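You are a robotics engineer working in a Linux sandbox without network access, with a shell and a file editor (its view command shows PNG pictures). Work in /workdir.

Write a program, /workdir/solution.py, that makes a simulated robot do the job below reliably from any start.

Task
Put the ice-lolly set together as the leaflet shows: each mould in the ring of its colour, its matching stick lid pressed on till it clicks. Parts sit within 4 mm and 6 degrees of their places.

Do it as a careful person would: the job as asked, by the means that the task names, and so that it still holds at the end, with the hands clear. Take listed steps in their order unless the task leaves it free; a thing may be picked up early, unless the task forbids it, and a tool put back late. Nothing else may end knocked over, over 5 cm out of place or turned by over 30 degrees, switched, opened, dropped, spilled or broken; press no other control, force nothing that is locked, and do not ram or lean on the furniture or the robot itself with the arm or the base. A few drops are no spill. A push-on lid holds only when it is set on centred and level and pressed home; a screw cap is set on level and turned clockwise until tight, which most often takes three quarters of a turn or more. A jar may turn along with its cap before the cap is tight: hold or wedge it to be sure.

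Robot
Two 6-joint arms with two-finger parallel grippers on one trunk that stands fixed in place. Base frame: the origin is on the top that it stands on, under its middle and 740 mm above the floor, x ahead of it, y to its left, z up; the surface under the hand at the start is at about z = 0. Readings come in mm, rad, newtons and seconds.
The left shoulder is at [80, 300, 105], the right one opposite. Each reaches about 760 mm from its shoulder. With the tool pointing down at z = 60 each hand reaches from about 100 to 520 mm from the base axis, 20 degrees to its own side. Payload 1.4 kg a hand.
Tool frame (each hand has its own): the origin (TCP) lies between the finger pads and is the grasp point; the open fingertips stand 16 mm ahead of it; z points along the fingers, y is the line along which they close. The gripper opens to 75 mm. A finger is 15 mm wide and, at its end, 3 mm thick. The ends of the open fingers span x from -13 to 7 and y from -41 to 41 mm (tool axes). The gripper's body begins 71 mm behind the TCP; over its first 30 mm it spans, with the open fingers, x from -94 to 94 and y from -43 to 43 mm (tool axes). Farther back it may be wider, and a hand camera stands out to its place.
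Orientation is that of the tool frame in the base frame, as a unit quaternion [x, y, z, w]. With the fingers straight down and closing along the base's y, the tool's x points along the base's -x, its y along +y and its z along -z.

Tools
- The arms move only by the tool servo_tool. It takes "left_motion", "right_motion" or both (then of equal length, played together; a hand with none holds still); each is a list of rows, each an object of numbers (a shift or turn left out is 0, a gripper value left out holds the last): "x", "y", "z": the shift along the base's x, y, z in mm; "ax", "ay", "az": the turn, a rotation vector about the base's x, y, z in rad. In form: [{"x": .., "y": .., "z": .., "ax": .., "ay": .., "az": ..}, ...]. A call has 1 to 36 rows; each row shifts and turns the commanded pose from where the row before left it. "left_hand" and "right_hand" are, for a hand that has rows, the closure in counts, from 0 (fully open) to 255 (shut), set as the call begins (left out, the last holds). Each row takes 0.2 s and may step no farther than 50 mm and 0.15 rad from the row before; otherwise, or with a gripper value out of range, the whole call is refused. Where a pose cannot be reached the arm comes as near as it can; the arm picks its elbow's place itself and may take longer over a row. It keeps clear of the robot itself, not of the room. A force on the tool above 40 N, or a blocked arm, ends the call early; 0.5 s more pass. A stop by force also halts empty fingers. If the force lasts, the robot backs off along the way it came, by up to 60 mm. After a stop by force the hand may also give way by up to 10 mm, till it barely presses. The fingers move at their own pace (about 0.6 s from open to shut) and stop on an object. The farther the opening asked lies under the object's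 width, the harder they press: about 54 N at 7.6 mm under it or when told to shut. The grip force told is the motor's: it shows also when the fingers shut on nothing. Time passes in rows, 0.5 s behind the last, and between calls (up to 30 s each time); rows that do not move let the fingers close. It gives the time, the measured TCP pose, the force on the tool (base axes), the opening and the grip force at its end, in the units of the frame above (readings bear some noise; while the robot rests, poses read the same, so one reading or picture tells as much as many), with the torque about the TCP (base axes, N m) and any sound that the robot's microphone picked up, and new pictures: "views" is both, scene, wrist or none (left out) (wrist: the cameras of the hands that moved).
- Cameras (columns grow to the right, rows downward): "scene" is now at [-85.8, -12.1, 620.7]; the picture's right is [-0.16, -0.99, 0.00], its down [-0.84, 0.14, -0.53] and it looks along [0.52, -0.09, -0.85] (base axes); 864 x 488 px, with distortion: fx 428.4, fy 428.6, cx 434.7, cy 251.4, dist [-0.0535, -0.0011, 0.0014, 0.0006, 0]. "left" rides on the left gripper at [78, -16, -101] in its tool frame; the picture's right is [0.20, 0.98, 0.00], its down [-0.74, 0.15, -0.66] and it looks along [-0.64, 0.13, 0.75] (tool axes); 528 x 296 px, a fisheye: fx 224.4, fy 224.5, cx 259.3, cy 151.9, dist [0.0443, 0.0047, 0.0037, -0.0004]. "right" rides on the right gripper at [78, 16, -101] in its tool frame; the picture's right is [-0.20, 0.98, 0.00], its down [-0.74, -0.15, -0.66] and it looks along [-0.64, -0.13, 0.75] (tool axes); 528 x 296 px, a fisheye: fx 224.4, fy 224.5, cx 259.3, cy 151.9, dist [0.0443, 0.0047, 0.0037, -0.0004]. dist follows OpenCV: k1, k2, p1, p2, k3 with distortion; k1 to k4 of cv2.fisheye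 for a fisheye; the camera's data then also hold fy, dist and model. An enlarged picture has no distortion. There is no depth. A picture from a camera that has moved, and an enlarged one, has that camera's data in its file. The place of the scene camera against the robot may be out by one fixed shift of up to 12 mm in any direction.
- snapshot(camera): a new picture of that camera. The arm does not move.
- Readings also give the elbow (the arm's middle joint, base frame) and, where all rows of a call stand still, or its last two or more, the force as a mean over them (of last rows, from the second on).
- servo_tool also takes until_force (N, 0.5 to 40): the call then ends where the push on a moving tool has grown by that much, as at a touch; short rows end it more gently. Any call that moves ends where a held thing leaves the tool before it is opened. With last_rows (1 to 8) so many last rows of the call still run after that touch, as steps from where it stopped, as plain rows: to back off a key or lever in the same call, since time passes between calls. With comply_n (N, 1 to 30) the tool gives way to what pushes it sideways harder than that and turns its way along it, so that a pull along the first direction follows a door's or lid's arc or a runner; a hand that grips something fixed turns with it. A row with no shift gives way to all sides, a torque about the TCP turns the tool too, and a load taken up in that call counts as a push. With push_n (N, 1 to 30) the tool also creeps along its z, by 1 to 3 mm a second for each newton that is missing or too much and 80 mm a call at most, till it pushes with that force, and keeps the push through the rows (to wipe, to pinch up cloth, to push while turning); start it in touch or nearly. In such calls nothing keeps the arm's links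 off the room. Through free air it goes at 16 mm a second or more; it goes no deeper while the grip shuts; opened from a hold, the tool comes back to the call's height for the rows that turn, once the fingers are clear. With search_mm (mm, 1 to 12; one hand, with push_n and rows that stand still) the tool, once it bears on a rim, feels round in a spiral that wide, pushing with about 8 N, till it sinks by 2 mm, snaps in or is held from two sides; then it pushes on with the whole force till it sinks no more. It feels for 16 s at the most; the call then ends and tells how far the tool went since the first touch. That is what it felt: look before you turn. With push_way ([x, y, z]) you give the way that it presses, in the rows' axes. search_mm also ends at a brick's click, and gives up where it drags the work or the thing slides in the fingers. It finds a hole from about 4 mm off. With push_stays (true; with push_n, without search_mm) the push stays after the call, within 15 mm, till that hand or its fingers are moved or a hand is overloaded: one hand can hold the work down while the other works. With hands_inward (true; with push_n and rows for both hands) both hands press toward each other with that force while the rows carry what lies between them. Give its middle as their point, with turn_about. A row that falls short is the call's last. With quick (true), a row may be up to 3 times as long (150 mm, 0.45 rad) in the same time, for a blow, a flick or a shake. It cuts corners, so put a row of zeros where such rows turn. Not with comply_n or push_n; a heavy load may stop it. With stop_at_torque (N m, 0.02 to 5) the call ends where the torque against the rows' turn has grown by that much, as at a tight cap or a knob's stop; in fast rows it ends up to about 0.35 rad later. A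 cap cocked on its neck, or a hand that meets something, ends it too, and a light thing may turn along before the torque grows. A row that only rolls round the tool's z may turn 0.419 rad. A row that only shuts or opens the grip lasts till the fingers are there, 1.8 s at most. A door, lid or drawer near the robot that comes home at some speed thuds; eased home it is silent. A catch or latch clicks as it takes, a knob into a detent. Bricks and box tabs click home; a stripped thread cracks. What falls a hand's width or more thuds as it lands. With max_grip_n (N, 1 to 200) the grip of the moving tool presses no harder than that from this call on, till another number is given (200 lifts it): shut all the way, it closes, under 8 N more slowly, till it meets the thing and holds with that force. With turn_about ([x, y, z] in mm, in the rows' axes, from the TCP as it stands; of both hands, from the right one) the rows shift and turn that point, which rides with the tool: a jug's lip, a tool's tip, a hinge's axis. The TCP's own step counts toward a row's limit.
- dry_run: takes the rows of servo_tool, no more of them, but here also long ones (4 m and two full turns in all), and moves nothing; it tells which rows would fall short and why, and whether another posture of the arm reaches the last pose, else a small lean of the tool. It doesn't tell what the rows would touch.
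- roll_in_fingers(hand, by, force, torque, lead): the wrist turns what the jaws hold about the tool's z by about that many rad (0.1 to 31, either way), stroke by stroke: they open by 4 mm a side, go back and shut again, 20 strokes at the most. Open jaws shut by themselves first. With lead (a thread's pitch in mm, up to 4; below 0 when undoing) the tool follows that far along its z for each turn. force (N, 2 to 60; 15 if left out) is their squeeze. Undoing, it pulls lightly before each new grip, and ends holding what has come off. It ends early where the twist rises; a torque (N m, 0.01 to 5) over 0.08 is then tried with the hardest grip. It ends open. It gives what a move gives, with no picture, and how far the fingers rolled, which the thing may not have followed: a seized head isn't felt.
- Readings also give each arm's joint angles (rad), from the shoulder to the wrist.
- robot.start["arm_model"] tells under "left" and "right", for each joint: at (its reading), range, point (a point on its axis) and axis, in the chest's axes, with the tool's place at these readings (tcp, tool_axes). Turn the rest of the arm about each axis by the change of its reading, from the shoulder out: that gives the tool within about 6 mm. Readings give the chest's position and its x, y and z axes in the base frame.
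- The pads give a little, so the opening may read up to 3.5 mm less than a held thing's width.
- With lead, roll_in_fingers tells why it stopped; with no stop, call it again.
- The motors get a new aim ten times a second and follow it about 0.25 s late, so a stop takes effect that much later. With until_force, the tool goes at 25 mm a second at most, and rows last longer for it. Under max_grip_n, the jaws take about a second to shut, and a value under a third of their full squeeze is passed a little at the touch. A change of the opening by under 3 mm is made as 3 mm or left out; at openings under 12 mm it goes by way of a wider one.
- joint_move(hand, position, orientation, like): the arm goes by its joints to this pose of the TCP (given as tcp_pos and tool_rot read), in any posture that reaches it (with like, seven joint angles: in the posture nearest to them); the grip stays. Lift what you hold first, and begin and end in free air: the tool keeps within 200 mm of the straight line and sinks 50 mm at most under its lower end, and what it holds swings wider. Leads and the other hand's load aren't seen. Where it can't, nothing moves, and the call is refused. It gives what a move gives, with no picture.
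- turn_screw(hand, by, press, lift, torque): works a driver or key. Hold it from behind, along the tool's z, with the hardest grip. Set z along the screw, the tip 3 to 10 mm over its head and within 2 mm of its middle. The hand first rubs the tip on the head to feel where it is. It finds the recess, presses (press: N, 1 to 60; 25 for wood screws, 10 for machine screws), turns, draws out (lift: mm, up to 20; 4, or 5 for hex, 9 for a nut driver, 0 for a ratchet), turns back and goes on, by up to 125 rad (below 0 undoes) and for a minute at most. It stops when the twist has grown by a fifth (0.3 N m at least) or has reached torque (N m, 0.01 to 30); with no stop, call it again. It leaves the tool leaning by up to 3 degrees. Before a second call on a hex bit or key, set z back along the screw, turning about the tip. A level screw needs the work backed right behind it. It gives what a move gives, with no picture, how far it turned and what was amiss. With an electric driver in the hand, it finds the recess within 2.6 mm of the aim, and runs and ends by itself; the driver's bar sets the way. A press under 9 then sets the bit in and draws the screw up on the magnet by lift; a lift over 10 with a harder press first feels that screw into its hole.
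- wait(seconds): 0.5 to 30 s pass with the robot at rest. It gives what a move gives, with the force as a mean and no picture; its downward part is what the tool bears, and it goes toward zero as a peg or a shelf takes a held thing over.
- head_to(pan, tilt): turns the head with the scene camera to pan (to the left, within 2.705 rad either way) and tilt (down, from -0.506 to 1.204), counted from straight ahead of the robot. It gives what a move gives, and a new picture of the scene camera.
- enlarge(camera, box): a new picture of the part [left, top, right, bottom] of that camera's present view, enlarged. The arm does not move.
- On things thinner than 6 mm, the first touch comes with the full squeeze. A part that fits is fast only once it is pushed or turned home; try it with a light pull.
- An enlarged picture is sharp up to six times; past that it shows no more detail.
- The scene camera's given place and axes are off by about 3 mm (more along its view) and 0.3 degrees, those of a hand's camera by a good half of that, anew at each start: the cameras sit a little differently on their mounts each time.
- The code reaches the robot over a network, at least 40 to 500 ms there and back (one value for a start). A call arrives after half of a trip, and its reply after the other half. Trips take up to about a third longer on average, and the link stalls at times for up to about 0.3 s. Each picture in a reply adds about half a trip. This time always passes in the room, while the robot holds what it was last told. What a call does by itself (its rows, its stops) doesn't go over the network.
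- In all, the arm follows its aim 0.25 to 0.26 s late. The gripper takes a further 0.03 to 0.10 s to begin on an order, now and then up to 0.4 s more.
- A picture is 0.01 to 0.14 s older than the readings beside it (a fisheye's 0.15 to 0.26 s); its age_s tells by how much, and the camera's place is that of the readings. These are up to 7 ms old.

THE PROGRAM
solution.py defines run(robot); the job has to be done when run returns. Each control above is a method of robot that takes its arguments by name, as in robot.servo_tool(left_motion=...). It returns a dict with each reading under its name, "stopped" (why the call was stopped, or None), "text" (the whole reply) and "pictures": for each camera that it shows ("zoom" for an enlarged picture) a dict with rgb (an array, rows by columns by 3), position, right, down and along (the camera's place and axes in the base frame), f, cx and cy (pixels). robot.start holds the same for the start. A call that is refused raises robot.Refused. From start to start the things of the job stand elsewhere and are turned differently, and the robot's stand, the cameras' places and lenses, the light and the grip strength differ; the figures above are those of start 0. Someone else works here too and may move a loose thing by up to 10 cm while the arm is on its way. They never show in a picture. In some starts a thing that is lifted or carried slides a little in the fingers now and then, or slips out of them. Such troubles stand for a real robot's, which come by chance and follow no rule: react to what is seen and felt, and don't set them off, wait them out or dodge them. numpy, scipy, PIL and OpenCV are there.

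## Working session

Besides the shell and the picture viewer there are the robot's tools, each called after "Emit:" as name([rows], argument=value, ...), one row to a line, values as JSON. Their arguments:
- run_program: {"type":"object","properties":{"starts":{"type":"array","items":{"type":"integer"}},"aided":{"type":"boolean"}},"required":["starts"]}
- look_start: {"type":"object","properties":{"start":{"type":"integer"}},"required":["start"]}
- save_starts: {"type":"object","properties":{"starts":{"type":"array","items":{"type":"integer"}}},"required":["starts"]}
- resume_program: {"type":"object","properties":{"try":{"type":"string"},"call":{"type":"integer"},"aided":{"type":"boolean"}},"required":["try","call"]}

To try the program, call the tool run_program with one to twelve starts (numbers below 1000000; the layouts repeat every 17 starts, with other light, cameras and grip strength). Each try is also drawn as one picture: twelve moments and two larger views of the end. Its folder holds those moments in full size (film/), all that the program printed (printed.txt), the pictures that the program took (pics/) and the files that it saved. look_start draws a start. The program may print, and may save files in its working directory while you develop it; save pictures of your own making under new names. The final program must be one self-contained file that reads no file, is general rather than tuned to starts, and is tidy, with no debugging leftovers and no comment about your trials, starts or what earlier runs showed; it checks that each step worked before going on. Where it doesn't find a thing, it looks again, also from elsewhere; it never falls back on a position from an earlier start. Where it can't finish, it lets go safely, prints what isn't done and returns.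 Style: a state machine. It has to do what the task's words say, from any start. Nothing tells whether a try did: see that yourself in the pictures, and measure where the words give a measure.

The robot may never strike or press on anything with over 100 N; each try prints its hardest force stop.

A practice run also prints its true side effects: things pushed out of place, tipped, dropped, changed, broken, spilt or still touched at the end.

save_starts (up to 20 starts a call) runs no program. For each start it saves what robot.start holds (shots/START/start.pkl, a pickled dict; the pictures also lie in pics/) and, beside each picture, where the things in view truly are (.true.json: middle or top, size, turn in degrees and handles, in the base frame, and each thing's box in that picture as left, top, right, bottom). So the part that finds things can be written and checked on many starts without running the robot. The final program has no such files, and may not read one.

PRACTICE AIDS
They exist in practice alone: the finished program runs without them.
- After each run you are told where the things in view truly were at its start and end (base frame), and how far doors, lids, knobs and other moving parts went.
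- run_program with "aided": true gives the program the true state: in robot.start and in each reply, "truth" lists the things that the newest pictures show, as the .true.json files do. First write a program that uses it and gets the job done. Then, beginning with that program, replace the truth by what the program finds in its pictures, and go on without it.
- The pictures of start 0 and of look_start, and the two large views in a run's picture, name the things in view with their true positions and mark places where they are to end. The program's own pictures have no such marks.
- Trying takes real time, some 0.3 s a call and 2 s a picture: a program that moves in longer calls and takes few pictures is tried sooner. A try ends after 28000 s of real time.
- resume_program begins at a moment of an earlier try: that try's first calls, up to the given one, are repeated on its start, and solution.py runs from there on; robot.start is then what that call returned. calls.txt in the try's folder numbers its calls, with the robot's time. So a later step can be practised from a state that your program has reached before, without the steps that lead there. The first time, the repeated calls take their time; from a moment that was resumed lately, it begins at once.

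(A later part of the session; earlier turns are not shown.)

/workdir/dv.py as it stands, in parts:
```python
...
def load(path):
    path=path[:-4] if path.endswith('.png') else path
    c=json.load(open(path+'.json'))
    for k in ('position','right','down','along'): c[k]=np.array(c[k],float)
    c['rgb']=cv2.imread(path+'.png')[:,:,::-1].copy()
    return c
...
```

```bash
cd /workdir && cat src/p6_planning.py
```

```text
# ---------------------------------------------------------------------------
# Planning ways through free space
# ---------------------------------------------------------------------------

RANDOM = np.random.default_rng(0)
NOTHING = np.zeros((0, 3))
PARK = {"left": np.array([0.0, -0.7, 1.9, -0.6, 0.0, 0.0]), "right": np.array([0.0, -0.7, 1.9, -0.6, 0.0, 0.0])}


def shortest_way(nodes, free):
    """The nodes on the shortest free way from the first joint vector to the second, or None."""
    lengths = norm((nodes[:, None] - nodes) * (400, 450, 350, 220, 170, 100)) + 20
    checked = set()
    for _ in range(200):
        before = dijkstra(lengths, indices=1, return_predecessors=True)[1]
        if before[0] < 0:
            break
        way = [0]
        while way[-1] != 1:
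            way.append(before[way[-1]])
        for a, b in zip(way, way[1:]):
            if (a, b) not in checked and not free(np.linspace(nodes[a], nodes[b], 3 + int(lengths[a, b] / 12))).all():
                lengths[a, b] = lengths[b, a] = 0
                break
            checked.add((a, b))
        else:
            return nodes[way[1:]]
    return None


class Space:
    """What one arm has to keep clear of."""

    def __init__(self, arm, members):
        self.arm, self.members, self.obstacles = arm, members, Obstacles(members)

    def plus(self, members):
        return Space(self.arm, self.members + members)

    def own_gaps(self, frames, points):
        return np.minimum(UPPER_LINK.distance(apply(inv(frames[1]), points)),
                          PEDESTAL.distance(apply(inv(frames[0]), points)))

    def gaps(self, q, opening, enough):
        """The least gap round the arm at each joint vector."""
        centres, radii, frames = self.arm.spheres(q, opening)
        own = self.own_gaps(frames, centres[:, len(LINKS):]) - radii[len(LINKS):]
        return np.minimum(self.obstacles.clearance(centres, radii, enough), own.min(-1))

    def load_gaps(self, q, load, enough):
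        """The least gap round the points that the hand carries."""
        if len(load) == 0:
            return np.full(len(q), float(enough))
        frames = self.arm.frames(q)
        points = apply(frames[-1], load)
        return np.minimum(self.obstacles.clearance(points, 0.0, enough), self.own_gaps(frames, points).min(-1))

    def travel(self, goal, load=NOTHING, margin=25.0):
        """Corners of a way to a joint vector. Near both ends it may be as tight as the ends are."""
        arm = self.arm
        ends = np.array([arm.target, goal])
        probes = np.array([(0, 0, 0), (90, 0, -110), (-90, 0, -70)])

        def gaps(q):
            return np.minimum(self.gaps(q, arm.opening, margin), self.load_gaps(q, load, margin))

        end_gaps, end_points = gaps(ends), apply(arm.tool(ends), probes)
        end_gaps, least_room = np.minimum(end_gaps, 0.8 * end_gaps), min(0.0, arm.solve(arm.tool(ends))[1].min())

        def free(q):
            tools = arm.tool(q)
            away = norm(apply(tools, probes)[:, None] - end_points).min(-1)
            needed = np.minimum(share * margin, (end_gaps + 0.15 * share ** 2 * away).min(-1)) - 0.5
            return (gaps(q) >= needed) & (arm.solve(tools)[1] > least_room - 1e-6)

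        def inside(q):
            return np.clip(q, JOINT_LOW + 0.04, JOINT_HIGH - 0.04)

        lifted = [inside(arm.solve(shifted(arm.tool(ends), height * EZ))[0]) for height in (30, 65, 110, 170)]
        raised = np.vstack([ends, *lifted, *(inside(ends - (0, turn, 0, 0, 0, 0)) for turn in (0.15, 0.4))])
        for share, spread in ((1.0, 0.0), (1.0, 0.25), (0.7, 0.12), (0.7, 0.5), (0.45, 0.12), (0.45, 0.35)):
            a, b = raised[RANDOM.integers(len(raised), size=(2, 160))]
            nodes = inside(a + RANDOM.uniform(0, 1, a.shape) ** 2 * (b - a) + RANDOM.normal(0, spread, a.shape))
            way = shortest_way(np.vstack([raised, nodes[free(nodes)][:35]]) if spread else raised, free)
            if way is not None:
                return way
        raise Trouble(f"the {arm.hand} arm finds no free way")

    def lookouts(self, points, margin):
        """Free postures, and how large (1 at 200 mm, 0 if not at all) each point shows to the hand's camera."""
        arm = self.arm
        q = RANDOM.uniform((-1.4, -0.8, 0.8, -0.3, -1.1, -1.9), (1.4, 1.2, 2.5, 1.45, 1.1, 1.9), (40000, 6))
        tools = arm.tool(q)
        keep = (tools[:, 2, 3] > 60) & (tools[:, 2, 3] < 330) & (tools[:, 2, 2] < -0.2)
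        q, cameras = q[keep], arm.camera(q[keep])
        x, y, z = np.moveaxis(apply(inv(cameras), points), -1, 0)
        beside_gripper = y < -0.1 * z
        seen = (np.abs(x) < 1.2 * z) & (y > -0.68 * z) & beside_gripper & (z > 140) & (z < 400)
        size = seen * 200 / np.maximum(norm(np.stack([x, y, z], -1)), 170)
        keep = np.argsort(-size.sum(1))[:900]
        keep = keep[(self.gaps(q[keep], OPEN, margin) >= margin) & (arm.solve(arm.tool(q[keep]))[1] > 0.05)]
        q, size, eyes = q[keep], size[keep], cameras[keep, :3, 3]
        rows, columns = np.nonzero(size)
        line = points[columns, None] + unit(eyes[rows] - points[columns])[:, None] * np.arange(10, 140, 6.0)[:, None]
        size[rows, columns] *= self.obstacles.clearance(line, 0.0, 3.0) >= 3
        return q, size


# ---------------------------------------------------------------------------
# Planning how to take a part and how to put it down
# ---------------------------------------------------------------------------

# Where a part may be held: height along its axis, width, and how much less sure that hold is.
HOLDS = {"mould": ((-7, 42, 0.0), (-36, 36, 0.3)),
         "lid": ((16, 16, 0.0), (22, 16, 0.0), (28, 16, 0.2), (0, 43, 1.5), (-28, 8, 0.5)),
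         "plate": ((20, 8, 0.0), (23, 8, 0.2))}
SPARE_OPENING = 14.0
SIDES = spin(2, np.arange(24) * np.pi / 12)


class Grips:
    """Tool poses in a part's frame, with the part's width there and the risk of each."""

    def __init__(self, poses, widths, risks):
        self.poses, self.widths, self.risks = np.array(poses), np.array(widths, float), np.array(risks, float)
        self.lean = np.arctan2(-self.poses[:, 2, 0], -self.poses[:, 2, 2])


def all_grips(arm, kind):
    """The grips at which the gripper touches the part only with its pads. A lean above 0 has the camera low."""
    part = Thing(kind, HERE)
    flips, depths = ((0.0,), (0, 5, 9)) if part.shape else ((0.0, np.pi), (0,))
    leans = rad(np.arange(-157.5, 160, 7.5 if kind != "mould" else 15) - (7.5 if kind == "mould" else 0))
    rows = [(spin(2, flip) @ pose(height * EZ) @ spin(1, np.pi - lean) @ pose(-depth * EZ), width, risk + (depth / 13) ** 2)
            for (height, width, risk), flip, depth, lean in product(HOLDS[kind], flips, depths, leans)]
    poses, widths, risks = (np.array(column) for column in zip(*rows))
    body = Obstacles(part.placed())
    gaps = [body.clearance(apply(poses, arm.gripper_points(widths + spare)), arm.gripper[:, 3], 5.0) for spare in (4, SPARE_OPENING)]
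    keep = np.minimum(*gaps) > 1.6
    return Grips(poses[keep], widths[keep], risks[keep])


def seating_risks(kind, grips):
    """How much each grip adds to the risk of seating the part."""
    risks = ((grips.lean - rad(30)) / rad(55 if kind == "lid" else 80)) ** 2
    return np.where((grips.widths == 16) | (kind != "lid"), risks, np.inf)


class Stance:
    """A tool pose on a part, with the corners of the ways out of it for the empty and the loaded hand."""

    def __init__(self, arm, part_T, tool, width, empty, loaded):
        self.arm, self.part_T, self.tool, self.width, self.empty, self.loaded = arm, part_T, tool, width, empty, loaded
        self.opening = width + SPARE_OPENING


class Place:
    """A part at one pose, with the risk of every grip from every side for one arm."""

    def __init__(self, space, part, T, grips, wanted=True):
        self.space, self.part, self.T, self.grips, self.stances = space, part, T, grips, {}
        arm = space.arm
        self.tools = T @ (SIDES if part.shape else SIDES[:1]) @ grips.poses[:, None]
        self.risks = np.full(self.tools.shape[:2], np.inf)
        low = apply(self.tools, arm.gripper[[-1, -8, -10, -17, -19], :3])[..., 2].min(-1)
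        grip, side = np.nonzero((low > 18) & np.reshape(wanted, (-1, 1)))
        q, room = arm.solve(self.tools[grip, side])
        grip, side, q, room = (column[room > 0.03] for column in (grip, side, q, room))
        if len(q):
            gap = space.gaps(q, grips.widths[grip] + SPARE_OPENING, 15.0)
            self.risks[grip, side] = np.where(gap > 0.5, (3.5 / (gap + 1.0001)) ** 2 + (0.07 / room) ** 2, np.inf)

    def stance(self, grip):
        """The best side for a grip if it has ways out; if not, that side is struck off."""
        side = self.risks[grip].argmin()
        if (grip, side) not in self.stances:
            tool, width = self.tools[grip, side], self.grips.widths[grip]
            empty = way_out(self.space.plus(self.part.placed(self.T)), tool, width + SPARE_OPENING, NOTHING, False)
            upright = self.T[2, 2] > 0.93
            loaded = empty and way_out(self.space, tool, width, apply(inv(tool) @ self.T, self.part.skin()), upright)
            self.stances[grip, side] = loaded and Stance(self.space.arm, self.T, tool, width, empty, loaded)
        if not self.stances[grip, side]:
            self.risks[grip, side] = np.inf
        return self.stances[grip, side]


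def way_out(space, tool, opening, load, upright):
    """Shifts of the tool that lead into free space and are nowhere much tighter than the start."""
    back = -tool[:3, 2]
    turns = np.arctan2(back[1], back[0]) + np.array([0, 1, -1, 2, -2, 3, -3, 4]) * np.pi / 4
    level = np.c_[np.cos(turns), np.sin(turns), 0 * turns]
    if upright:
        ways = [[height * EZ] for height in (34, 50, 66, 82, 98)]
    elif len(load):
        ways = [[30 * EZ], [8 * EZ, 8 * EZ + 40 * back], [55 * EZ], [16 * EZ]]
        ways += [[3 * EZ, 3 * EZ + d * way, 18 * EZ + d * way] for d in (25, 55, 90) for way in level]
    else:
        ways = [[d * unit(back + up * EZ)] for d in (55, 75, 40) for up in (0, 1, 100)]
        ways += [[d * back, d * back + 35 * EZ] for d in (20, 45)]
        ways += [[d * way, d * way + 25 * back] for d in (30, 60) for way in level]
    for way in ways:
        shifts = np.vstack([dots(a, b, 7.0) for a, b in zip([0 * EZ] + way, way)])
        q, room = space.arm.solve(shifted(np.tile(tool, (len(shifts), 1, 1)), shifts))
        if room.min() > 0.02:
            gaps = space.gaps(q, opening, 15.0)
            if gaps.min() > min(0.7 * gaps[0], 4.0) and gaps[-1] >= (8 if len(load) else 14):
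                gaps = space.load_gaps(q, load, 15.0)
                may_be_in_hole = upright and way[-1][2] < 60 and np.ptp(load, axis=0).max() < 150
                if (upright or gaps.min() > min(gaps[0], 0.0) - 0.7) and gaps[-1] > (12.5 if may_be_in_hole else 6):
                    return way
    return None


class Move:
    """One carry of a part: where it is taken and where it is put."""

    def __init__(self, risk, take, put):
        self.risk, self.take, self.put = risk, take, put


def best_move(starts, ends, extra, limit):
    """The least risky carry between two places, each given for both arms."""
    for _ in range(60):
        totals = [start.risks.min(1) + end.risks.min(1) + start.grips.risks + extra(start.grips) for start, end in zip(starts, ends)]
        k = int(np.argmin([total.min() for total in totals]))
        grip = totals[k].argmin()
        if not totals[k][grip] < limit:
            break
        take = starts[k].stance(grip)
        put = take and ends[k].stance(grip)
        if put:
            return Move(totals[k][grip], take, put)
    return None


def free_spots(part, things, keep_off, count):
    """Poses at which a part can be laid down on the table or a board, well clear of everything."""
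    members = [member for thing in things if thing is not part for member in thing.placed()] + keep_off
    faces = [thing.placed()[0] for thing in things if thing.kind in ("table", "mould rack", "lid rack")]
    table_and_boards = [shape for _, shape, _ in faces]
    others = Obstacles([member for member in members if member[1] not in table_and_boards])
    rests = {"mould": [resting_pose("mould", 0, 0), resting_pose("mould", 86.3, 0)], "plate": [pose(6 * EZ)],
             "lid": [resting_pose("lid", 71, 0), resting_pose("lid", 112.4, 0)]}[part.kind]
    skin, spots = part.skin(14.0), []
    for x, y, yaw in RANDOM.uniform((130, -640, 0), (560, 520, 2 * np.pi), (40 * count, 3)):
        T = flat_pose(x, y, 0, yaw) @ rests[RANDOM.integers(len(rests))]
        outline = apply(T, skin) * (1, 1, 0)
        over = [np.max(np.abs(apply(inv(F), outline) - face.middle)[:, :2] - face.half[:2], 1) for _, face, F in faces]
        if all(edge.max() < -10 or edge.min() > 10 for edge in over):
            T = shifted(T, max(face.high[2] for (_, face, _), edge in zip(faces, over) if edge.max() < 0) * EZ) if over[0].max() < 0 else None
            if T is not None and others.clearance(apply(T, skin), 0.0, 25.0) >= (25 if part.shape else 12):
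                spots.append(T)
                if len(spots) == count:
                    break
    return spots


GOOD_RISK, REGRIP_RISK, WORST_RISK = 2.5, 1.2, 14.0


class Planner:
    """Chooses the next carry of a part, given everything on the table."""

    def __init__(self, arms, things):
        self.arms, self.things = arms, things
        self.grips = {(arm, kind): all_grips(arm, kind) for arm in arms for kind in HOLDS}

    def space(self, arm, *without):
        members = [member for thing in self.things if thing not in without for member in thing.placed()]
        return Space(arm, members + [member for other in self.arms if other is not arm for member in other.members()])

    def places(self, part, T, also=(), wanted=(True, True)):
        return [Place(self.space(arm, part).plus(list(also)), part, T, self.grips[arm, part.kind], some)
                for arm, some in zip(self.arms, wanted)]

    def to_seat(self, part, seat):
        """The carry to the seat or, if that is much safer, to a spot from which the seat is easily reached."""
        starts, ends = self.places(part, part.T), self.places(part, seat)
        direct = best_move(starts, ends, lambda grips: seating_risks(part.kind, grips), WORST_RISK)
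        if direct and direct.risk < GOOD_RISK:
            return direct
        return self.aside(part, starts, ends, [], direct.risk - REGRIP_RISK if direct else WORST_RISK) or direct

    def aside(self, part, starts, ends, keep_off, limit):
        """The carry to a free spot for which the risk of this and the following carry is least."""
        wanted = [np.isfinite(np.minimum(a.risks.min(1), b.risks.min(1))) for a, b in zip(starts, ends)]
        best = None
        if all(np.isinf(start.risks).all() for start in starts):
            return None
        for count, T in enumerate(free_spots(part, self.things, keep_off, 200)):
            if best and (limit < GOOD_RISK or count > 70):
                break
            spots = self.places(part, T, keep_off, wanted)
            second = best_move(spots, ends, lambda grips: seating_risks(part.kind, grips), limit)
            first = second and best_move(starts, spots, lambda grips: 0.0, limit - second.risk)
            if first:
                best, limit = first, first.risk + second.risk
        return best
```

```bash
cd /workdir && cat src/p7_job.py dev.py lg.sh dv.py
```

```text
# ---------------------------------------------------------------------------
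# The job
# ---------------------------------------------------------------------------

# The leaflet's steps, each a kind of part and the colours that it may take in any order.
STEPS = [("plate", (None,))] + [(kind, row) for kind in ("mould", "lid") for row in (COLOURS[:3], COLOURS[3:])]
GRIP_FORCE = {"plate": 200, "mould": 30, "lid": 200}
HEAD = {"pan": -0.12, "tilt": 0.97}
NEARBY = (4, 4, 3, 0.04, 0.04, 0.12)
IN_HAND = (4, 4, 4, 0.15, 0.15, 0.15)


def carried(tool, old, new, round_part):
    """The tool pose that follows a part from one pose to another; a round part's turn about its axis is left out."""
    turn = turn_from_to(old[:3, 2], new[:3, 2]) if round_part else rotvec(new @ inv(old))
    return shifted(turned(tool, turn, old[:3, 3]), new[:3, 3] - old[:3, 3])


def extent(members, margin):
    """Points that bound the members with a margin."""
    corners = np.vstack([points for _, shape, T in members for points in shape.corners(T, 8)])
    return np.vstack([corners + margin * way for way in np.vstack([np.eye(3), -np.eye(3)])])


class Job:
    """The state machine. Each state is a method that returns the next one."""

    def __init__(self, robot):
        self.robot = robot
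        self.arms = [Arm(robot, hand) for hand in HANDS]
        self.things = [Thing("robot", HERE)]
        self.planner = Planner(self.arms, self.things)
        self.level = HERE
        self.seated = []
        self.part = self.move = self.arm = self.hold = None
        self.troubles = 0

    def run(self):
        state = self.begin
        while state:
            try:
                state = state()
            except (Trouble, self.robot.Refused) as trouble:
                print(f"{state.__name__}: {trouble}")
                self.troubles += 1
                state = None

    # What is known

    def known(self, kind, colour=None):
        return next((thing for thing in self.things if (thing.kind, thing.colour) == (kind, colour)), None)

    def others(self, part):
        return [thing for thing in self.things if thing is not part]

    def seat_of(self, kind, colour):
        if kind == "plate":
            return self.known("stand").T @ pose(PLATE_TOP * EZ)
        if kind == "mould":
            return self.known("plate").T @ pose((*RINGS[colour], MOULD_TOP - PLATE_TOP))
        return self.known("mould", colour).T

    def next_parts(self):
        for kind, colours in STEPS:
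            left = [(kind, colour) for colour in colours if (kind, colour) not in self.seated]
            if left:
                return left
        return []

    # Moving and looking

    def go(self, arm, q, margin=25.0):
        holding = arm is self.arm and self.hold is not None
        load = apply(self.hold, self.part.skin()) if holding else NOTHING
        arm.sweep(self.planner.space(arm, self.part if holding else None).travel(q, load, margin))

    def park(self, keep=None):
        for arm in self.arms:
            if arm is not keep and norm(arm.target - PARK[arm.hand]) > 0.2:
                self.go(arm, PARK[arm.hand])

    def scene_view(self, picture):
        return View(picture, self.white, self.level @ camera_pose(picture))

    def scene_close_up(self, points):
        pixels = self.lens.project(points)
        half = np.minimum((np.ptp(pixels, axis=0) / (16, 9)).max() * np.array([8, 4.5]), self.lens.size / 2)
        middle = np.clip((pixels.min(0) + pixels.max(0)) / 2, half, self.lens.size - half)
        box = [int(n) for n in np.r_[middle - half, middle + half]]
        return self.scene_view(self.robot.enlarge(camera="scene", box=box)["pictures"]["zoom"])

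    def mosaic(self):
        width, height = self.lens.size
        tile = np.array([304, 171])
        corners = product(np.linspace(0, width - tile[0], 3), np.linspace(0, height - tile[1], 3))
        boxes = [[int(n) for n in (*corner, *(corner + tile))] for corner in corners]
        return stitch([self.robot.enlarge(camera="scene", box=box)["pictures"]["zoom"] for box in boxes])

    # States

    def begin(self):
        """Raises the arms out of the scene camera's sight and finds the furniture."""
        for arm in self.arms:
            raised = arm.q - (0, 0.35, 0, 0, 0, 0)
            arm.sweep([raised, np.r_[PARK[arm.hand][0], raised[1:]], PARK[arm.hand]])
        picture = self.robot.head_to(**HEAD)["pictures"]["scene"]
        self.white = white_of(picture["rgb"])
        self.lens = self.scene_view(picture)
        view = self.scene_view(self.mosaic())
        racks = (("mould rack", 1), ("lid rack", -1))
        told = view.T
        view.T = levelling(view, [find_rack(view, *rack) for rack in racks]) @ view.T
        view.T = centring(view) @ view.T
        self.level = view.T @ inv(told)
        self.lens.T = self.level @ self.lens.T
        found = [find_table(view), find_leaflet(view), find_basket(view), *(find_rack(view, *rack) for rack in racks)]
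        self.things += [thing for thing in found if thing]
        self.things += [find_stand(view), find_plate(view)]
        sight = Sight(view, self.things)
        for colour in COLOURS:
            self.things += sight.find_parts(colour, SHAPES)
        return self.calibrate

    def calibrate(self):
        """Shows each hand's camera the things on the table from several postures."""
        points = np.array([apply(T, shape.height.max() * EZ) for thing in self.things if thing.sure
                           for colour, shape, T in thing.placed() if colour in COLOURS])
        for arm in self.arms:
            self.park(keep=arm)
            visited, doubt = [], 32.0
            while len(visited) < 5 or doubt > 8:
                if len(visited) == 12:
                    raise Trouble(f"the {arm.hand} arm could not be calibrated")
                margin = 30 + doubt
                q, seen = self.planner.space(arm).lookouts(points[np.argsort(norm(points - arm.base()[:3, 3] - ARM_BASE[arm.hand] - 300 * EX))[:6 if arm.hand == 'left' else 12]], margin)
                novelty = np.min([norm((q - old) * (1.5, 1.5, 1.5, 1, 1, 0.6)) for old in visited or [PARK[arm.hand]]], 0)
                visited.append(q[np.argmax(np.minimum(seen.sum(1), 5) * np.minimum(novelty, 1.5 if visited else 0.1))])
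                self.go(arm, visited[-1], margin)
                miss = arm.learn(arm.look(), self.things, doubt)
                doubt = np.clip(max(1.5 * miss, 0.6 * doubt), 7, 32)
        return self.choose

    def choose(self):
        """Picks the next part and plans its carry."""
        left = self.next_parts()
        if not left:
            return self.finish
        for kind, colour in left:
            self.part = self.known(kind, colour)
            self.seat = self.seat_of(kind, colour)
            self.move = self.part and self.planner.to_seat(self.part, self.seat)
            if self.move:
                self.arm = self.move.take.arm
                return self.reach
        raise Trouble(f"no way to take {left}")

    def reach(self):
        """Brings the open hand before the part and looks at it closely."""
        arm, part, take = self.arm, self.part, self.move.take
        self.park(keep=arm)
        arm.set_fingers(take.opening)
        self.go(arm, arm.solve(shifted(take.tool, take.empty[-1]))[0])
        arm.learn(arm.look(), self.things, 7.0)
        fit = fit_thing(part, [arm.look_closely(extent(part.placed(), 12))], NEARBY, 12)
        part.T, part.sure = fit.T, True
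        take.tool = carried(take.tool, take.part_T, part.T, part.shape)
        return self.grasp

    def grasp(self):
        """Takes the part, lifts it and measures how it lies in the hand."""
        arm, part, take = self.arm, self.part, self.move.take
        arm.glide(*[shifted(take.tool, shift) for shift in take.empty[::-1]], take.tool)
        arm.settle()
        arm.set_fingers(0, GRIP_FORCE[part.kind])
        if not take.width - 5 < arm.gap < take.width + 3:
            raise Trouble(f"the fingers closed to {arm.gap} mm on the {part.name}")
        arm.opening, self.hold = take.width, inv(take.tool) @ part.T
        arm.glide(*[shifted(take.tool, shift) for shift in take.loaded], step=9)
        self.measure_hold()
        return self.carry

    def measure_hold(self, also=()):
        arm, part = self.arm, self.part
        part.T = arm.tool() @ self.hold
        view = arm.look_closely(extent(part.placed() + list(also), 8))
        fit = fit_thing(part, [view], IN_HAND, 12)
        part.T, self.hold = fit.T, inv(arm.tool()) @ fit.T
        return view

    def carry(self):
        arm, part, put = self.arm, self.part, self.move.put
        place = Place(self.planner.space(arm, part), part, put.part_T, Grips([inv(self.hold)], [put.width], [0.0]))
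        stance = None
        while not stance and np.isfinite(place.risks.min()):
            stance = place.stance(0)
        if not stance:
            raise Trouble(f"the {part.name} cannot be put down as it lies in the hand")
        self.move.put = stance
        self.go(arm, arm.solve(shifted(stance.tool, stance.loaded[-1]))[0])
        if put.part_T is not self.seat:
            return self.lay_down
        return {"plate": self.seat_plate, "mould": self.seat_mould, "lid": self.seat_lid}[part.kind]

    def bring(self, T, height, step=8.0):
        """Moves the held part to that height over a pose."""
        tool = self.arm.tool(self.arm.target)
        self.arm.glide(carried(tool, tool @ self.hold, shifted(T, height * EZ), self.part.shape), step=step)
        self.arm.settle()

    def lay_down(self):
        put = self.move.put
        self.arm.glide(*[shifted(put.tool, shift) for shift in put.loaded[::-1]], shifted(put.tool, EZ), step=8)
        self.arm.settle()
        self.part.T = put.part_T
        return self.release

    def seat_plate(self):
        arm, plate = self.arm, self.part
        target = self.seat
        for height in (32, 25, 24):
            self.bring(target, height)
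            plate.T = arm.tool() @ self.hold
            seen = fit_thing(plate, [self.scene_close_up(extent(plate.placed(), 10))], (5, 5, 0.3, 0.002, 0.002, 0.03), 10).T
            target = plate.T @ inv(seen) @ self.seat
        self.bring(target, 1, step=4)
        plate.T = self.seat
        return self.release

    def seat_mould(self):
        plate = self.known("plate")
        ring = [member for member in plate.placed() if member[0] == self.part.colour]
        view = self.measure_hold(ring)
        fit = fit_thing(plate, [view], (3, 3, 2, 0.005, 0.005, 0.01), 8)
        target = fit.T @ inv(plate.T) @ self.seat
        self.bring(target, 48)
        self.bring(target, 2)
        self.part.T = self.seat
        return self.release

    def seat_lid(self):
        arm, lid = self.arm, self.part
        mould = self.known("mould", lid.colour)
        for height in (56, 13):
            view = self.measure_hold(mould.placed())
            mould.T = fit_thing(mould, [view], (3, 3, 2, 0.01, 0.01, 0.01), 8).T
            self.bring(mould.T, height)
        view = self.measure_hold(mould.placed())
        mould.T = fit_thing(mould, [view], (3, 3, 2, 0.01, 0.01, 0.01), 8).T
        self.bring(mould.T, 11)
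        tool = arm.tool(arm.target)
        arm.run(arm.straight([shifted(tool, -35 * EZ)], 3.0), until_force=35)
        lid.T = mould.T
        return self.release

    def release(self):
        arm, put = self.arm, self.move.put
        arm.set_fingers(put.opening)
        self.hold = None
        tool = arm.tool(arm.target)
        arm.glide(*[shifted(tool, shift) for shift in put.empty])
        if put.part_T is self.seat:
            self.seated.append((self.part.kind, self.part.colour))
        return self.choose

    def finish(self):
        self.park()
        return None


def run(robot):
    Job(robot).run()
"""Development wrapper: logs calls, states and fits to files in the run's folder."""
import sys, pickle, time, traceback, json
sys.path.insert(0,'/workdir')
import core
from core import *
from dv import overlay
np.set_printoptions(precision=1,suppress=True,linewidth=200)
cv2.setNumThreads(1)
LOG=open('log.txt','w')
def log(*a): print(*a,file=LOG,flush=True)
class Proxy:
    def __init__(s,robot): s.r=robot; s.start=robot.start; s.Refused=robot.Refused; s.n=0; s.truth={}; s.note(robot.start)
    def note(s,rep):
        t=rep.get('truth') or []
        for o in (t['things'] if isinstance(t,dict) else t): s.truth[o['name']]=o
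    def __getattr__(s,name):
        f=getattr(s.r,name)
        def call(**k):
            s.n+=1; rep=f(**k); s.note(rep)
            extra=[l for l in rep['text'].split('\n') if l and not l.startswith(('left_','right_','time','chest','head','truth')) and 'allow a turn' not in l] if name=='servo_tool' else []
            if name=='servo_tool':
                h='left' if 'left_motion' in k else 'right'; a=JOB.arms[HANDS.index(h)]
                T=forward(h,joints_from_reading(h,rep[h+'_joint angles']))
                opts={x:v for x,v in k.items() if not x.endswith('motion')}
                if VERBOSE or extra or rep['stopped']: log(f"   #{s.n} t{rep['time']} {h[0]} {len(k[h+'_motion'])} rows {opts} off",T[:3,3]-a.aim[:3,3],f"{np.degrees(apart(T,a.aim)[1]):.1f}deg F",rep[h+'_ft_force'],'gap',rep[h+'_finger_gap'],rep['stopped'] or '',extra or '')
            return rep
        return call
VERBOSE=True; JOB=None; FITS=[0]
def tname(t): return {'plate':'white rack plate','stand':'steel lolly stand'}.get(t.kind) or f"{t.colour} {'lolly mould' if t.kind=='mould' else 'stick lid'}"
_fit=core.fit_thing
def fit_thing_logged(thing,views,slack,reach=15.0):
    f=_fit(thing,views,slack,reach)
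    who=sys._getframe(1).f_code.co_name
    if who not in('locate','find_rack','levelling','find_plate','<listcomp>'):
        FITS[0]+=1; n=FITS[0]
        turn=angle_between(f.T[:3,2],thing.T[:3,2]) if thing.shape else apart(f.T,thing.T)[1]
        o=JOB.robot.truth.get(tname(thing)); tr=''
        if o: tr=f"| vs truth {(thing.middle(f.T)+(11*EZ if thing.kind=='plate' else 0))-o['centre']} tilt {np.degrees(np.arccos(f.T[2,2])):.1f}/{o['tilt']}"
        log(f"  fit{n} {who} {thing.name} moved",f.T[:3,3]-thing.T[:3,3],f"{np.degrees(turn):.1f}deg n={f.count} share={f.share:.2f} doubt",f.doubt()[:3],tr)
        cv2.imwrite(f'fit{n:03d}.jpg',overlay(views[0],[(s,T) for c,s,T in thing.placed(f.T) if c in HUES]))
    return f
core.fit_thing=fit_thing_logged
_learn=Arm.learn
def learn(self,view,things,doubt):
    n=len(self.marks); m=_learn(self,view,things,doubt); FITS[0]+=1
    e=self.error
    log(f"  fit{FITS[0]} learn {self.hand} doubt {doubt:.0f} miss {m:.1f} marks +{len(self.marks)-n} q",self.q,'err',np.degrees(e[:6]),e[6:9],np.degrees(e[9:12]),e[12:15])
    cv2.imwrite(f'fit{FITS[0]:03d}.jpg',overlay(view,[(s,T) for t in things for c,s,T in t.placed() if c in COLOURS and apply(inv(view.T),T[:3,3])[2]>60],2))
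    return m
Arm.learn=learn
class Pk(pickle.Pickler):
    def persistent_id(s,o): return 'robot' if isinstance(o,Proxy) else None
def dump(job,f): Pk(open(f,'wb')).dump(job)
def wrap_state(name):
    f=getattr(Job,name)
    def g(self):
        t=time.process_time(); log(f"> {name} {self.part.name if self.part else ''} call {self.robot.n}")
        if name in SAVE_AT: dump(self,f'state_{self.robot.n}_{name}.pkl')
        try: r=f(self)
        except Exception as e: log('!!',name,repr(e)); dump(self,f'trouble_{self.robot.n}.pkl'); raise
        if name=='choose' and self.move and r.__name__=='reach':
            m=self.move; G=inv(m.take.part_T)@m.take.tool
            log(f"  plan {self.part.name} {m.take.arm.hand} risk {m.risk:.1f} w{m.take.width} lean {np.degrees(np.arctan2(np.hypot(G[0,2],G[1,2]),-G[2,2]))*np.sign(-G[2,0]):.0f} at",G[:3,3],'to',m.put.part_T[:3,3],f"tilt {np.degrees(np.arccos(m.put.part_T[2,2])):.0f} ways",m.take.empty,m.take.loaded,m.put.loaded,m.put.empty,f'cpu {time.process_time()-t:.1f}')
        if STOP and STOP(self,name): return None
        return r
    g.__name__=name; setattr(Job,name,g)
SAVE_AT=(); STOP=None
STATES=[n for n in 'begin survey calibrate inspect search choose reach grasp carry lay_down seat_plate seat_mould seat_lid press release verify recover finish give_up'.split() if hasattr(Job,n)]
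for n in STATES: wrap_state(n)
def run(robot):
    global JOB
    t=time.time(); P=Proxy(robot); JOB=Job(P)
    try: JOB.run()
    except Exception: log(traceback.format_exc()); print(traceback.format_exc()[-600:])
    print(f'calls {P.n} seated {len(JOB.seated)} troubles {JOB.troubles} real {time.time()-t:.0f}s cpu {time.process_time():.0f}s')
#!/bin/bash
# lg.sh run start : log without plain moves
grep -v "^   #.*rows {} .*gap [0-9.]* *$" /workdir/runs/$1_start$2/log.txt | cut -c1-${3:-230}
import json, cv2, numpy as np
def load(path):
    path=path[:-4] if path.endswith('.png') else path
    c=json.load(open(path+'.json'))
    for k in ('position','right','down','along'): c[k]=np.array(c[k],float)
    c['rgb']=cv2.imread(path+'.png')[:,:,::-1].copy()
    return c
def proj(c,P):
    d=np.asarray(P,float)-c['position']
    x,y,z=d@c['right'],d@c['down'],d@c['along']
    m=c.get('model')
    if m=='fisheye':
        r=np.hypot(x,y)+1e-9; t=np.arctan2(r,z); k=c['dist']
        s=t*(1+k[0]*t**2+k[1]*t**4+k[2]*t**6+k[3]*t**8)/r; x,y=x*s,y*s
    else:
        x,y=x/z,y/z
        if m:
            k=c['dist']; r=x*x+y*y; s=1+k[0]*r+k[1]*r*r+k[4]*r**3
            x,y=x*s+2*k[2]*x*y+k[3]*(r+2*x*x),y*s+k[2]*(r+2*y*y)+2*k[3]*x*y
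    return np.stack([c['cx']+c['f']*x,c['cy']+c.get('fy',c['f'])*y],-1)
def rect(c,o,ex,ey,w,h,s):
    X,Y=np.meshgrid((np.arange(int(w*s))+.5)/s-w/2,(np.arange(int(h*s))+.5)/s-h/2)
    uv=proj(c,np.array(o)+X[...,None]*np.array(ex)-Y[...,None]*np.array(ey)).astype(np.float32)
    return cv2.remap(c['rgb'],uv[...,0],uv[...,1],cv2.INTER_CUBIC)
def grid(im,w,h,s,step=10):
    im=im.copy()
    for x in range(-(int(w/2)//step)*step,int(w/2)+1,step):
        u=int((x+w/2)*s); cv2.line(im,(u,0),(u,8),(255,255,0),1); cv2.putText(im,str(x),(u-10,20),0,0.35,(255,255,0),1)
        for y in range(-(int(h/2)//step)*step,int(h/2)+1,step):
            v=int((h/2-y)*s); cv2.circle(im,(u,v),1,(0,255,255),-1)
    for y in range(-(int(h/2)//step)*step,int(h/2)+1,step):
        v=int((h/2-y)*s); cv2.putText(im,str(y),(2,v+4),0,0.35,(255,255,0),1)
    return im
def save(f,rgb): cv2.imwrite(f,np.ascontiguousarray(rgb[:,:,::-1]))
def overlay(view, items, scale=1, pts=None):
    im=np.clip(view.image*200,0,255).astype(np.uint8)
    im=cv2.resize(im,None,fx=scale,fy=scale,interpolation=cv2.INTER_CUBIC)
    for shape,T in items:
        m=np.zeros(im.shape[:2],np.uint8)
        for rim in shape.corners(T,64):
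            uv=(np.clip(view.project(rim),-3e3,3e3)+.5)*scale-.5
            cv2.fillConvexPoly(m,cv2.convexHull(np.round(uv*8).astype(np.int32)),1,shift=3)
        cv2.drawContours(im,cv2.findContours(m,cv2.RETR_EXTERNAL,cv2.CHAIN_APPROX_NONE)[0],-1,(0,255,255),1)
    return np.ascontiguousarray(im[:,:,::-1])
def truth(s):
    T={}
    for cam in ('left','right','scene'):
        for o in json.load(open(f'/workdir/shots/{s}/pics/000_{cam}.true.json'))['things']: T[o['name']]=o
    return T
def undump(f,robot=None):
    import pickle
    class U(pickle.Unpickler):
        def persistent_load(s,p): return robot
    return U(open(f,'rb')).load()
```

```bash
cd /workdir && ls runs | tail -5; ls runs/014_start3; cat runs/014_start3/log.txt | cut -c1-250 | sed -n 30,200p
```

```text
012_start14
012_start15
012_start3
013_start3
014_start3
calls.txt
film
film.png
fit001.jpg
fit002.jpg
fit003.jpg
fit004.jpg
fit005.jpg
fit006.jpg
fit007.jpg
fit008.jpg
fit009.jpg
fit010.jpg
fit011.jpg
fit012.jpg
fit013.jpg
fit014.jpg
fit015.jpg
fit016.jpg
fit017.jpg
fit018.jpg
fit019.jpg
fit020.jpg
fit021.jpg
fit022.jpg
fit023.jpg
fit024.jpg
log.txt
pics
printed.txt
solution.py
> choose  call 37
  plan plate right risk 0.3 w8.0 lean 23 at [ 0.  0. 20.] to [352.6  -1.1  54. ] tilt 0 ways [array([ -0.1, -21. ,  50.8])] [array([ 0.,  0., 34.])] [array([ 0.,  0., 34.])] [array([-20.7,   4. ,  50.8])] cpu 0.0
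> reach plate call 37
   #38 t121.0 r 4 rows {'max_grip_n': 200, 'right_hand': 180} off [-1.4  0.3  0.4] 0.7deg F [1.0, -0.4, 0.2] gap 21.7  
   #39 t129.2 r 36 rows {} off [ 1.2 -1.4 -0.2] 0.8deg F [-0.6, 0.9, -0.3] gap 21.7  
   #40 t132.1 r 11 rows {} off [-1.2 -0.6  0.1] 0.6deg F [0.6, 0.5, 1.5] gap 21.7  
  fit11 learn right doubt 7 miss 1.1 marks +9 q [-0.3 -0.5  2.3  1.4 -0.3 -2. ] err [-0.8 -0.1 -0.2  3.7 -3.   3.6] [14.6 -5.1 -5.2] [-0.1 -0.  -0. ] [ 0.5 -0.3 -0.7]
  fit12 reach plate moved [-0.8  0.   0.5] 0.9deg n=762 share=0.81 doubt [0.  0.  0.1] | vs truth [-0.4  0.4 -0.1] tilt 0.8/0
> grasp plate call 42
   #43 t135.0 r 7 rows {} off [ 1.2 -1.1 -0.1] 0.8deg F [-0.7, 1.4, 1.8] gap 21.7  
   #44 t136.1 r 2 rows {} off [ 1.1 -0.8  0.1] 0.7deg F [1.2, 0.1, 0.4] gap 21.7  
   #45 t137.8 r 4 rows {'max_grip_n': 200, 'right_hand': 255} off [ 1.2 -0.1 -0.3] 0.8deg F [-1.1, 0.2, 0.6] gap 9.5  
   #46 t139.6 r 5 rows {} off [ 2.1 -1.1 -1.2] 0.6deg F [0.7, -0.2, -3.0] gap 9.5  
  fit13 measure_hold plate moved [-0.2 -0.6  0.2] 0.2deg n=846 share=0.85 doubt [0. 0. 0.] | vs truth [ 0.4 -0.5 -0.1] tilt 0.7/0
> carry plate call 47
   #48 t149.5 r 36 rows {} off [-4.5 -0.9 -3.6] 1.9deg F [0.6, -1.0, -1.4] gap 9.5  
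   #49 t154.2 r 20 rows {} off [-1.3  1.4  0.2] 1.1deg F [-1.2, -2.0, -2.5] gap 9.5  
> seat_plate plate call 49
   #50 t155.3 r 2 rows {} off [-1.6  1.1  1.6] 1.1deg F [-0.5, -0.5, 0.2] gap 9.5  
   #51 t156.5 r 2 rows {} off [-2.1  0.3 -3.6] 1.5deg F [1.2, 1.7, -0.5] gap 9.5  
   #52 t157.6 r 2 rows {} off [-0.4  2.1 -3.4] 1.1deg F [1.3, 1.0, -0.7] gap 9.5  
   #53 t158.7 r 2 rows {} off [ 0.7  2.9 -2.9] 1.0deg F [1.4, 1.4, -0.3] gap 9.5  
  fit14 seat_plate plate moved [-1.  -1.4 -1.7] 0.7deg n=712 share=0.66 doubt [0.2 0.  0.2] | vs truth [-0.8 -0.3  1.5] tilt 0.4/1
   #55 t160.2 r 2 rows {} off [-0.6 -0.1 -2.7] 1.1deg F [0.9, 0.4, 0.1] gap 9.5  
   #56 t161.3 r 2 rows {} off [ 0.2 -0.5 -2.1] 1.0deg F [-0.9, -0.1, -1.6] gap 9.5  
   #57 t162.4 r 2 rows {} off [-0.8 -0.3 -3. ] 1.1deg F [0.0, 1.4, -0.5] gap 9.5  
   #58 t163.5 r 2 rows {} off [ 0.2 -1.1 -3.8] 1.0deg F [1.2, 2.2, -0.2] gap 9.5  
  fit15 seat_plate plate moved [-2.  -1.2 -1.7] 0.7deg n=702 share=0.65 doubt [0.2 0.  0.2] | vs truth [-1.4 -0.5  1. ] tilt 0.3/1
   #60 t165.0 r 2 rows {} off [-0.8 -1.5 -3.9] 1.1deg F [1.1, 1.7, -0.9] gap 9.5  
   #61 t166.1 r 2 rows {} off [-0.4 -0.7 -3.2] 0.7deg F [0.4, 0.1, -1.1] gap 9.5  
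  fit16 seat_plate plate moved [-1.9 -1.4 -1.7] 0.7deg n=705 share=0.66 doubt [0.2 0.  0.2] | vs truth [-0.7 -0.4  1.4] tilt 0.4/0
   #63 t168.6 r 7 rows {} off [-2.1 -2.5 -1.6] 0.9deg F [0.2, 1.6, 0.2] gap 9.5  
   #64 t169.7 r 2 rows {} off [-2.2 -2.4  0.1] 1.0deg F [-2.8, -1.8, -1.3] gap 9.5  
   #65 t170.8 r 2 rows {} off [-3.2 -1.9  0.9] 1.2deg F [-2.8, -1.7, 1.3] gap 9.5  
   #66 t171.9 r 2 rows {} off [-4.3 -2.   0.9] 1.3deg F [0.5, 0.5, 8.2] gap 9.5  
> release plate call 66
   #67 t173.8 r 4 rows {'max_grip_n': 200, 'right_hand': 180} off [-1.2  0.6  0.6] 0.7deg F [0.7, 0.2, 1.1] gap 22.4  
   #68 t175.7 r 6 rows {} off [ 2.3  1.5 -2.8] 0.9deg F [-0.3, 0.2, 0.0] gap 22.4  
> choose plate call 68
  plan yellow mould left risk 0.7 w42.0 lean 45 at [-0.  0. -7.] to [149.9 -78.7  85. ] tilt 0 ways [array([-0.2,  0.2, 40. ])] [array([ 0.,  0., 34.])] [array([ 0.,  0., 34.])] [array([ 16.6, -57.7,   0. ]), array([ 11.7, -40.7,  17.7])] cpu 1.2
> reach yellow mould call 68
   #69 t183.4 r 29 rows {} off [ 2.4 -0.1 -1.8] 0.8deg F [-0.1, 0.7, 0.8] gap 22.4  
   #70 t185.1 l 4 rows {'max_grip_n': 200, 'left_hand': 65} off [ 0.3 -2.6 -1.3] 0.5deg F [0.0, 1.0, 0.1] gap 55.9  
   #71 t192.8 l 35 rows {} off [0.1 0.3 1.2] 0.1deg F [0.8, 0.0, 0.7] gap 55.9  
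  fit17 learn left doubt 7 miss 1.7 marks +3 q [ 1.1 -0.5  2.3  1.5  0.7  1.7] err [ 0.6 -0.1  0.2 -1.   2.8 -2.8] [-2.4  6.7 -0. ] [ 0. -0.  0.] [ 0.2 -0.3  0.1]
  fit18 reach yellow mould moved [ 1.5 -0.1 -0.7] 0.5deg n=143 share=0.71 doubt [0.2 0.1 0.1] | vs truth [ 1.9 -0.4 -1.4] tilt 1.0/0
> grasp yellow mould call 73
   #74 t195.6 l 6 rows {} off [-1.5 -0.2  1.4] 0.6deg F [0.2, 0.9, -0.4] gap 55.9  
   #75 t196.7 l 2 rows {} off [-1.8  0.3  0.4] 0.8deg F [0.5, -0.3, 1.1] gap 55.9  
   #76 t197.8 l 2 rows {} off [-1.2  0.4 -0.2] 0.7deg F [-0.7, -1.7, 0.6] gap 55.9  
   #77 t200.5 l 7 rows {'max_grip_n': 30, 'left_hand': 255} off [-0.7  0.3 -0. ] 0.5deg F [0.7, -0.5, -0.1] gap 40.7  
   #78 t202.2 l 5 rows {} off [-0.8  0.9 -2.3] 0.4deg F [-0.7, 0.0, -1.9] gap 40.7  
  fit19 measure_hold yellow mould moved [-1.7  0.8  2.1] 1.9deg n=118 share=0.59 doubt [0.3 0.1 0.1] | vs truth [ 0.2  1.2 -0.1] tilt 1.6/0
> carry yellow mould call 79
   #80 t210.6 l 36 rows {} off [-4.5  5.6 -4.4] 2.1deg F [0.6, -1.3, -0.1] gap 40.7  
   #81 t211.9 l 3 rows {} off [-3.6  2.1 -2.2] 1.1deg F [0.1, -0.8, 0.6] gap 40.7  
> lay_down yellow mould call 81
   #82 t214.0 l 7 rows {} off [-0.4 -0.8  2.5] 0.5deg F [-0.9, -0.4, 3.6] gap 40.7  
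   #83 t215.1 l 2 rows {} off [-1.7 -2.8  4.2] 1.4deg F [0.6, 0.3, 3.9] gap 40.7  
   #84 t216.2 l 2 rows {} off [-1.3 -6.1  6.2] 1.9deg F [-0.6, 2.6, 3.0] gap 40.7  
   #85 t217.3 l 2 rows {} off [-0.3 -8.7  8.3] 2.6deg F [-0.5, -1.2, 2.0] gap 40.7  
> release yellow mould call 85
   #86 t219.1 l 4 rows {'max_grip_n': 200, 'left_hand': 65} off [-1.1 -3.6  4.6] 1.2deg F [-0.5, -0.1, 1.1] gap 55.5  
   #87 t221.0 l 6 rows {} off [-1.8 -2.7  0.2] 0.6deg F [0.3, -1.3, -0.6] gap 55.5  
> choose yellow mould call 87
  plan yellow mould left risk 0.1 w42.0 lean 30 at [-0.  0. -7.] to [281.  -34.1  93. ] tilt 0 ways [array([-7.6, 26.4, 47.6])] [array([ 0.,  0., 34.])] [array([ 0.,  0., 66.])] [array([-15.4,  22.8,  47.6])] cpu 0.1
> reach yellow mould call 87
   #88 t222.6 l 4 rows {'max_grip_n': 200, 'left_hand': 65} off [-1.2 -2.4  0.8] 0.7deg F [0.0, -0.2, -0.9] gap 55.5  
   #89 t224.7 l 7 rows {} off [-0.8 -1.4  1.2] 0.7deg F [-0.4, 1.2, -0.4] gap 55.5  
  fit20 learn left doubt 7 miss 2.9 marks +3 q [-1.4  0.1  1.8  0.8 -0.1  0. ] err [ 0.6 -0.1  0.6 -1.2  2.8 -2.8] [-1.3  7.1  0.6] [ 0.1 -0.1  0. ] [ 0.4 -0.3 -0.4]
  fit21 reach yellow mould moved [ 2.  -8.5 -1.7] 0.8deg n=109 share=0.51 doubt [0.2 0.5 0.2] | vs truth [ 1.  -7.7 -2.2] tilt 0.8/0
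> grasp yellow mould call 91
   #92 t227.6 l 7 rows {} off [-1.4  2.4  1.1] 0.5deg F [-0.6, -0.2, 0.8] gap 55.5  
   #93 t228.7 l 2 rows {} off [-0.7  1.7  1.2] 0.5deg F [-0.2, 0.5, -0.2] gap 55.5  
   #94 t231.4 l 7 rows {'max_grip_n': 30, 'left_hand': 255} off [ 0.5 -0.   0.3] 0.4deg F [-0.8, 1.4, -0.4] gap 39.9  
   #95 t233.1 l 5 rows {} off [-0.1 -2.8 -0.9] 0.6deg F [0.1, -0.7, -1.5] gap 39.9  
  fit22 measure_hold yellow mould moved [-1.6  6.7  1.5] 0.5deg n=83 share=0.43 doubt [0.2 0.3 0.1] | vs truth [ 0.8 -2.8  0.6] tilt 1.0/1
> carry yellow mould call 96
   #97 t236.2 l 10 rows {} off [ 1.5 -2.7  1.5] 0.8deg F [-1.6, 0.7, -1.0] gap 39.9  
> seat_mould yellow mould call 97
  fit23 measure_hold yellow mould moved [-1.7  1.9  3. ] 0.9deg n=159 share=0.72 doubt [0.2 0.2 0.1] | vs truth [-0.6  0.9  1. ] tilt 0.7/0
  fit24 seat_mould plate moved [-1.5  0.1  1.6] 1.0deg n=386 share=0.77 doubt [0.1 0.1 0.2] | vs truth [-0.9 -1.  -0.4] tilt 1.0/0
   #99 t238.0 l 4 rows {} off [-1.6  1.2 -1.1] 1.1deg F [1.2, -1.8, 1.5] gap 39.9  
   #100 t239.1 l 2 rows {} off [-1.6  1.2 -1.6] 1.0deg F [1.2, -1.6, 0.7] gap 39.9  
   #101 t241.2 l 7 rows {} off [ 1.9 -2.4  4. ] 1.1deg F [0.2, -1.1, 0.2] gap 39.9  
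   #102 t242.3 l 2 rows {} off [ 1.9 -5.9  4.3] 1.8deg F [-0.2, 1.1, -1.1] gap 39.9  
   #103 t243.4 l 2 rows {} off [ 3.6 -8.1  5.2] 2.4deg F [-0.4, 0.3, 0.2] gap 39.9  
   #104 t244.5 l 2 rows {} off [  5.1 -10.3   5.7] 2.9deg F [1.0, -1.3, -0.1] gap 39.9  
> release yellow mould call 104
   #105 t246.3 l 4 rows {'max_grip_n': 200, 'left_hand': 65} off [ 0.8 -2.4  2.5] 0.8deg F [-1.0, 1.0, -0.8] gap 55.9  
   #106 t248.2 l 6 rows {} off [-0.1 -1.   0.3] 0.6deg F [0.6, 1.0, -1.1] gap 55.9  
```

```bash
cd /workdir && ls runs/014_start3/film runs/014_start3/pics | head -60; cat runs/014_start3/printed.txt | tail -30; python3 -c "
import json
for o in json.load(open('shots/3/pics/000_scene.true.json'))['things']: print(o)
print([k for k in json.load(open('shots/3/pics/000_scene.true.json'))])
"
```

```text
runs/014_start3/film:
00_0s.png
01_15s.png
02_49s.png
03_69s.png
04_86s.png
05_105s.png
06_129s.png
07_150s.png
08_166s.png
09_185s.png
10_223s.png
11_248s.png

runs/014_start3/pics:
000_left.json
000_left.png
000_right.json
000_right.png
000_scene.json
000_scene.png
005_scene.json
005_scene.png
006_zoom.json
006_zoom.png
007_zoom.json
007_zoom.png
008_zoom.json
008_zoom.png
009_zoom.json
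009_zoom.png
010_zoom.json
010_zoom.png
011_zoom.json
011_zoom.png
012_zoom.json
012_zoom.png
013_zoom.json
013_zoom.png
014_zoom.json
014_zoom.png
017_left.json
017_left.png
019_left.json
019_left.png
022_left.json
022_left.png
026_left.json
026_left.png
030_left.json
030_left.png
035_right.json
035_right.png
039_right.json
039_right.png
043_right.json
043_right.png
046_right.json
046_right.png
048_right.json
calls 106 seated 2 troubles 0 real 151s cpu 18s
{'name': 'steel lolly stand', 'centre': [351.0, -1.0, 34.0], 'size': [240.0, 156.0, 68.0], 'yaw': 169.0, 'tilt': 0, 'foot_top_z': [0.0, 68.0], 'box': [410, 176, 524, 302]}
{'name': 'white rack plate', 'centre': [204.0, -303.0, 25.0], 'size': [236.0, 152.0, 34.0], 'yaw': -90.0, 'tilt': 0, 'foot_top_z': [8.0, 42.0], 'box': [568, 280, 699, 376]}
{'name': 'green lolly mould', 'centre': [451.0, 339.0, 51.0], 'size': [42.0, 42.0, 85.0], 'yaw': -43.0, 'tilt': 0, 'foot_top_z': [8.0, 93.0], 'box': [298, 141, 323, 182]}
{'name': 'purple lolly mould', 'centre': [456.0, 230.0, 51.0], 'size': [42.0, 42.0, 85.0], 'yaw': 78.0, 'tilt': 0, 'foot_top_z': [8.0, 93.0], 'box': [350, 144, 374, 186]}
{'name': 'orange lolly mould', 'centre': [419.0, 161.0, 51.0], 'size': [42.0, 42.0, 85.0], 'yaw': -140.0, 'tilt': 0, 'foot_top_z': [8.0, 93.0], 'box': [380, 162, 404, 203]}
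{'name': 'yellow lolly mould', 'centre': [189.0, 376.0, 51.0], 'size': [42.0, 42.0, 85.0], 'yaw': 124.0, 'tilt': 0, 'foot_top_z': [8.0, 93.0]}
{'name': 'red lolly mould', 'centre': [175.0, 234.0, 51.0], 'size': [42.0, 42.0, 85.0], 'yaw': -69.0, 'tilt': 0, 'foot_top_z': [8.0, 93.0], 'box': [298, 266, 332, 307]}
{'name': 'blue lolly mould', 'centre': [280.0, 195.0, 51.0], 'size': [42.0, 42.0, 85.0], 'yaw': -90.0, 'tilt': 0, 'foot_top_z': [8.0, 93.0], 'box': [341, 216, 369, 251]}
{'name': 'blue stick lid', 'centre': [445.0, -156.0, 24.0], 'size': [43.0, 43.0, 88.0], 'yaw': 114.0, 'tilt': 112, 'foot_top_z': [-16.0, 64.0], 'box': [537, 186, 570, 221]}
{'name': 'yellow stick lid', 'centre': [573.0, -418.0, 24.0], 'size': [43.0, 43.0, 88.0], 'yaw': -109.0, 'tilt': 112, 'foot_top_z': [-16.0, 64.0], 'box': [661, 168, 679, 192]}
{'name': 'red stick lid', 'centre': [404.0, -399.0, 56.0], 'size': [43.0, 43.0, 88.0], 'yaw': -100.0, 'tilt': 0, 'foot_top_z': [12.0, 100.0], 'box': [680, 209, 706, 233]}
{'name': 'orange stick lid', 'centre': [357.0, -229.0, 56.0], 'size': [43.0, 43.0, 88.0], 'yaw': -100.0, 'tilt': 0, 'foot_top_z': [12.0, 100.0], 'box': [589, 217, 614, 249]}
{'name': 'green stick lid', 'centre': [343.0, -308.0, 56.0], 'size': [43.0, 43.0, 88.0], 'yaw': -100.0, 'tilt': 0, 'foot_top_z': [12.0, 100.0], 'box': [632, 229, 660, 261]}
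{'name': 'purple stick lid', 'centre': [330.0, -386.0, 56.0], 'size': [43.0, 43.0, 88.0], 'yaw': -100.0, 'tilt': 0, 'foot_top_z': [12.0, 100.0], 'box': [676, 242, 709, 273]}
{'name': 'right mould board', 'centre': [297.0, -300.0, 32.0], 'size': [280.0, 310.0, 64.0], 'yaw': -100.0, 'tilt': 0, 'foot_top_z': [0.0, 64.0], 'box': [539, 184, 715, 369]}
{'name': 'left mould board', 'centre': [325.0, 275.0, 22.0], 'size': [280.0, 310.0, 44.0], 'yaw': -90.0, 'tilt': 0, 'foot_top_z': [0.0, 44.0], 'box': [249, 164, 413, 313]}
['time_s', 'things']
```

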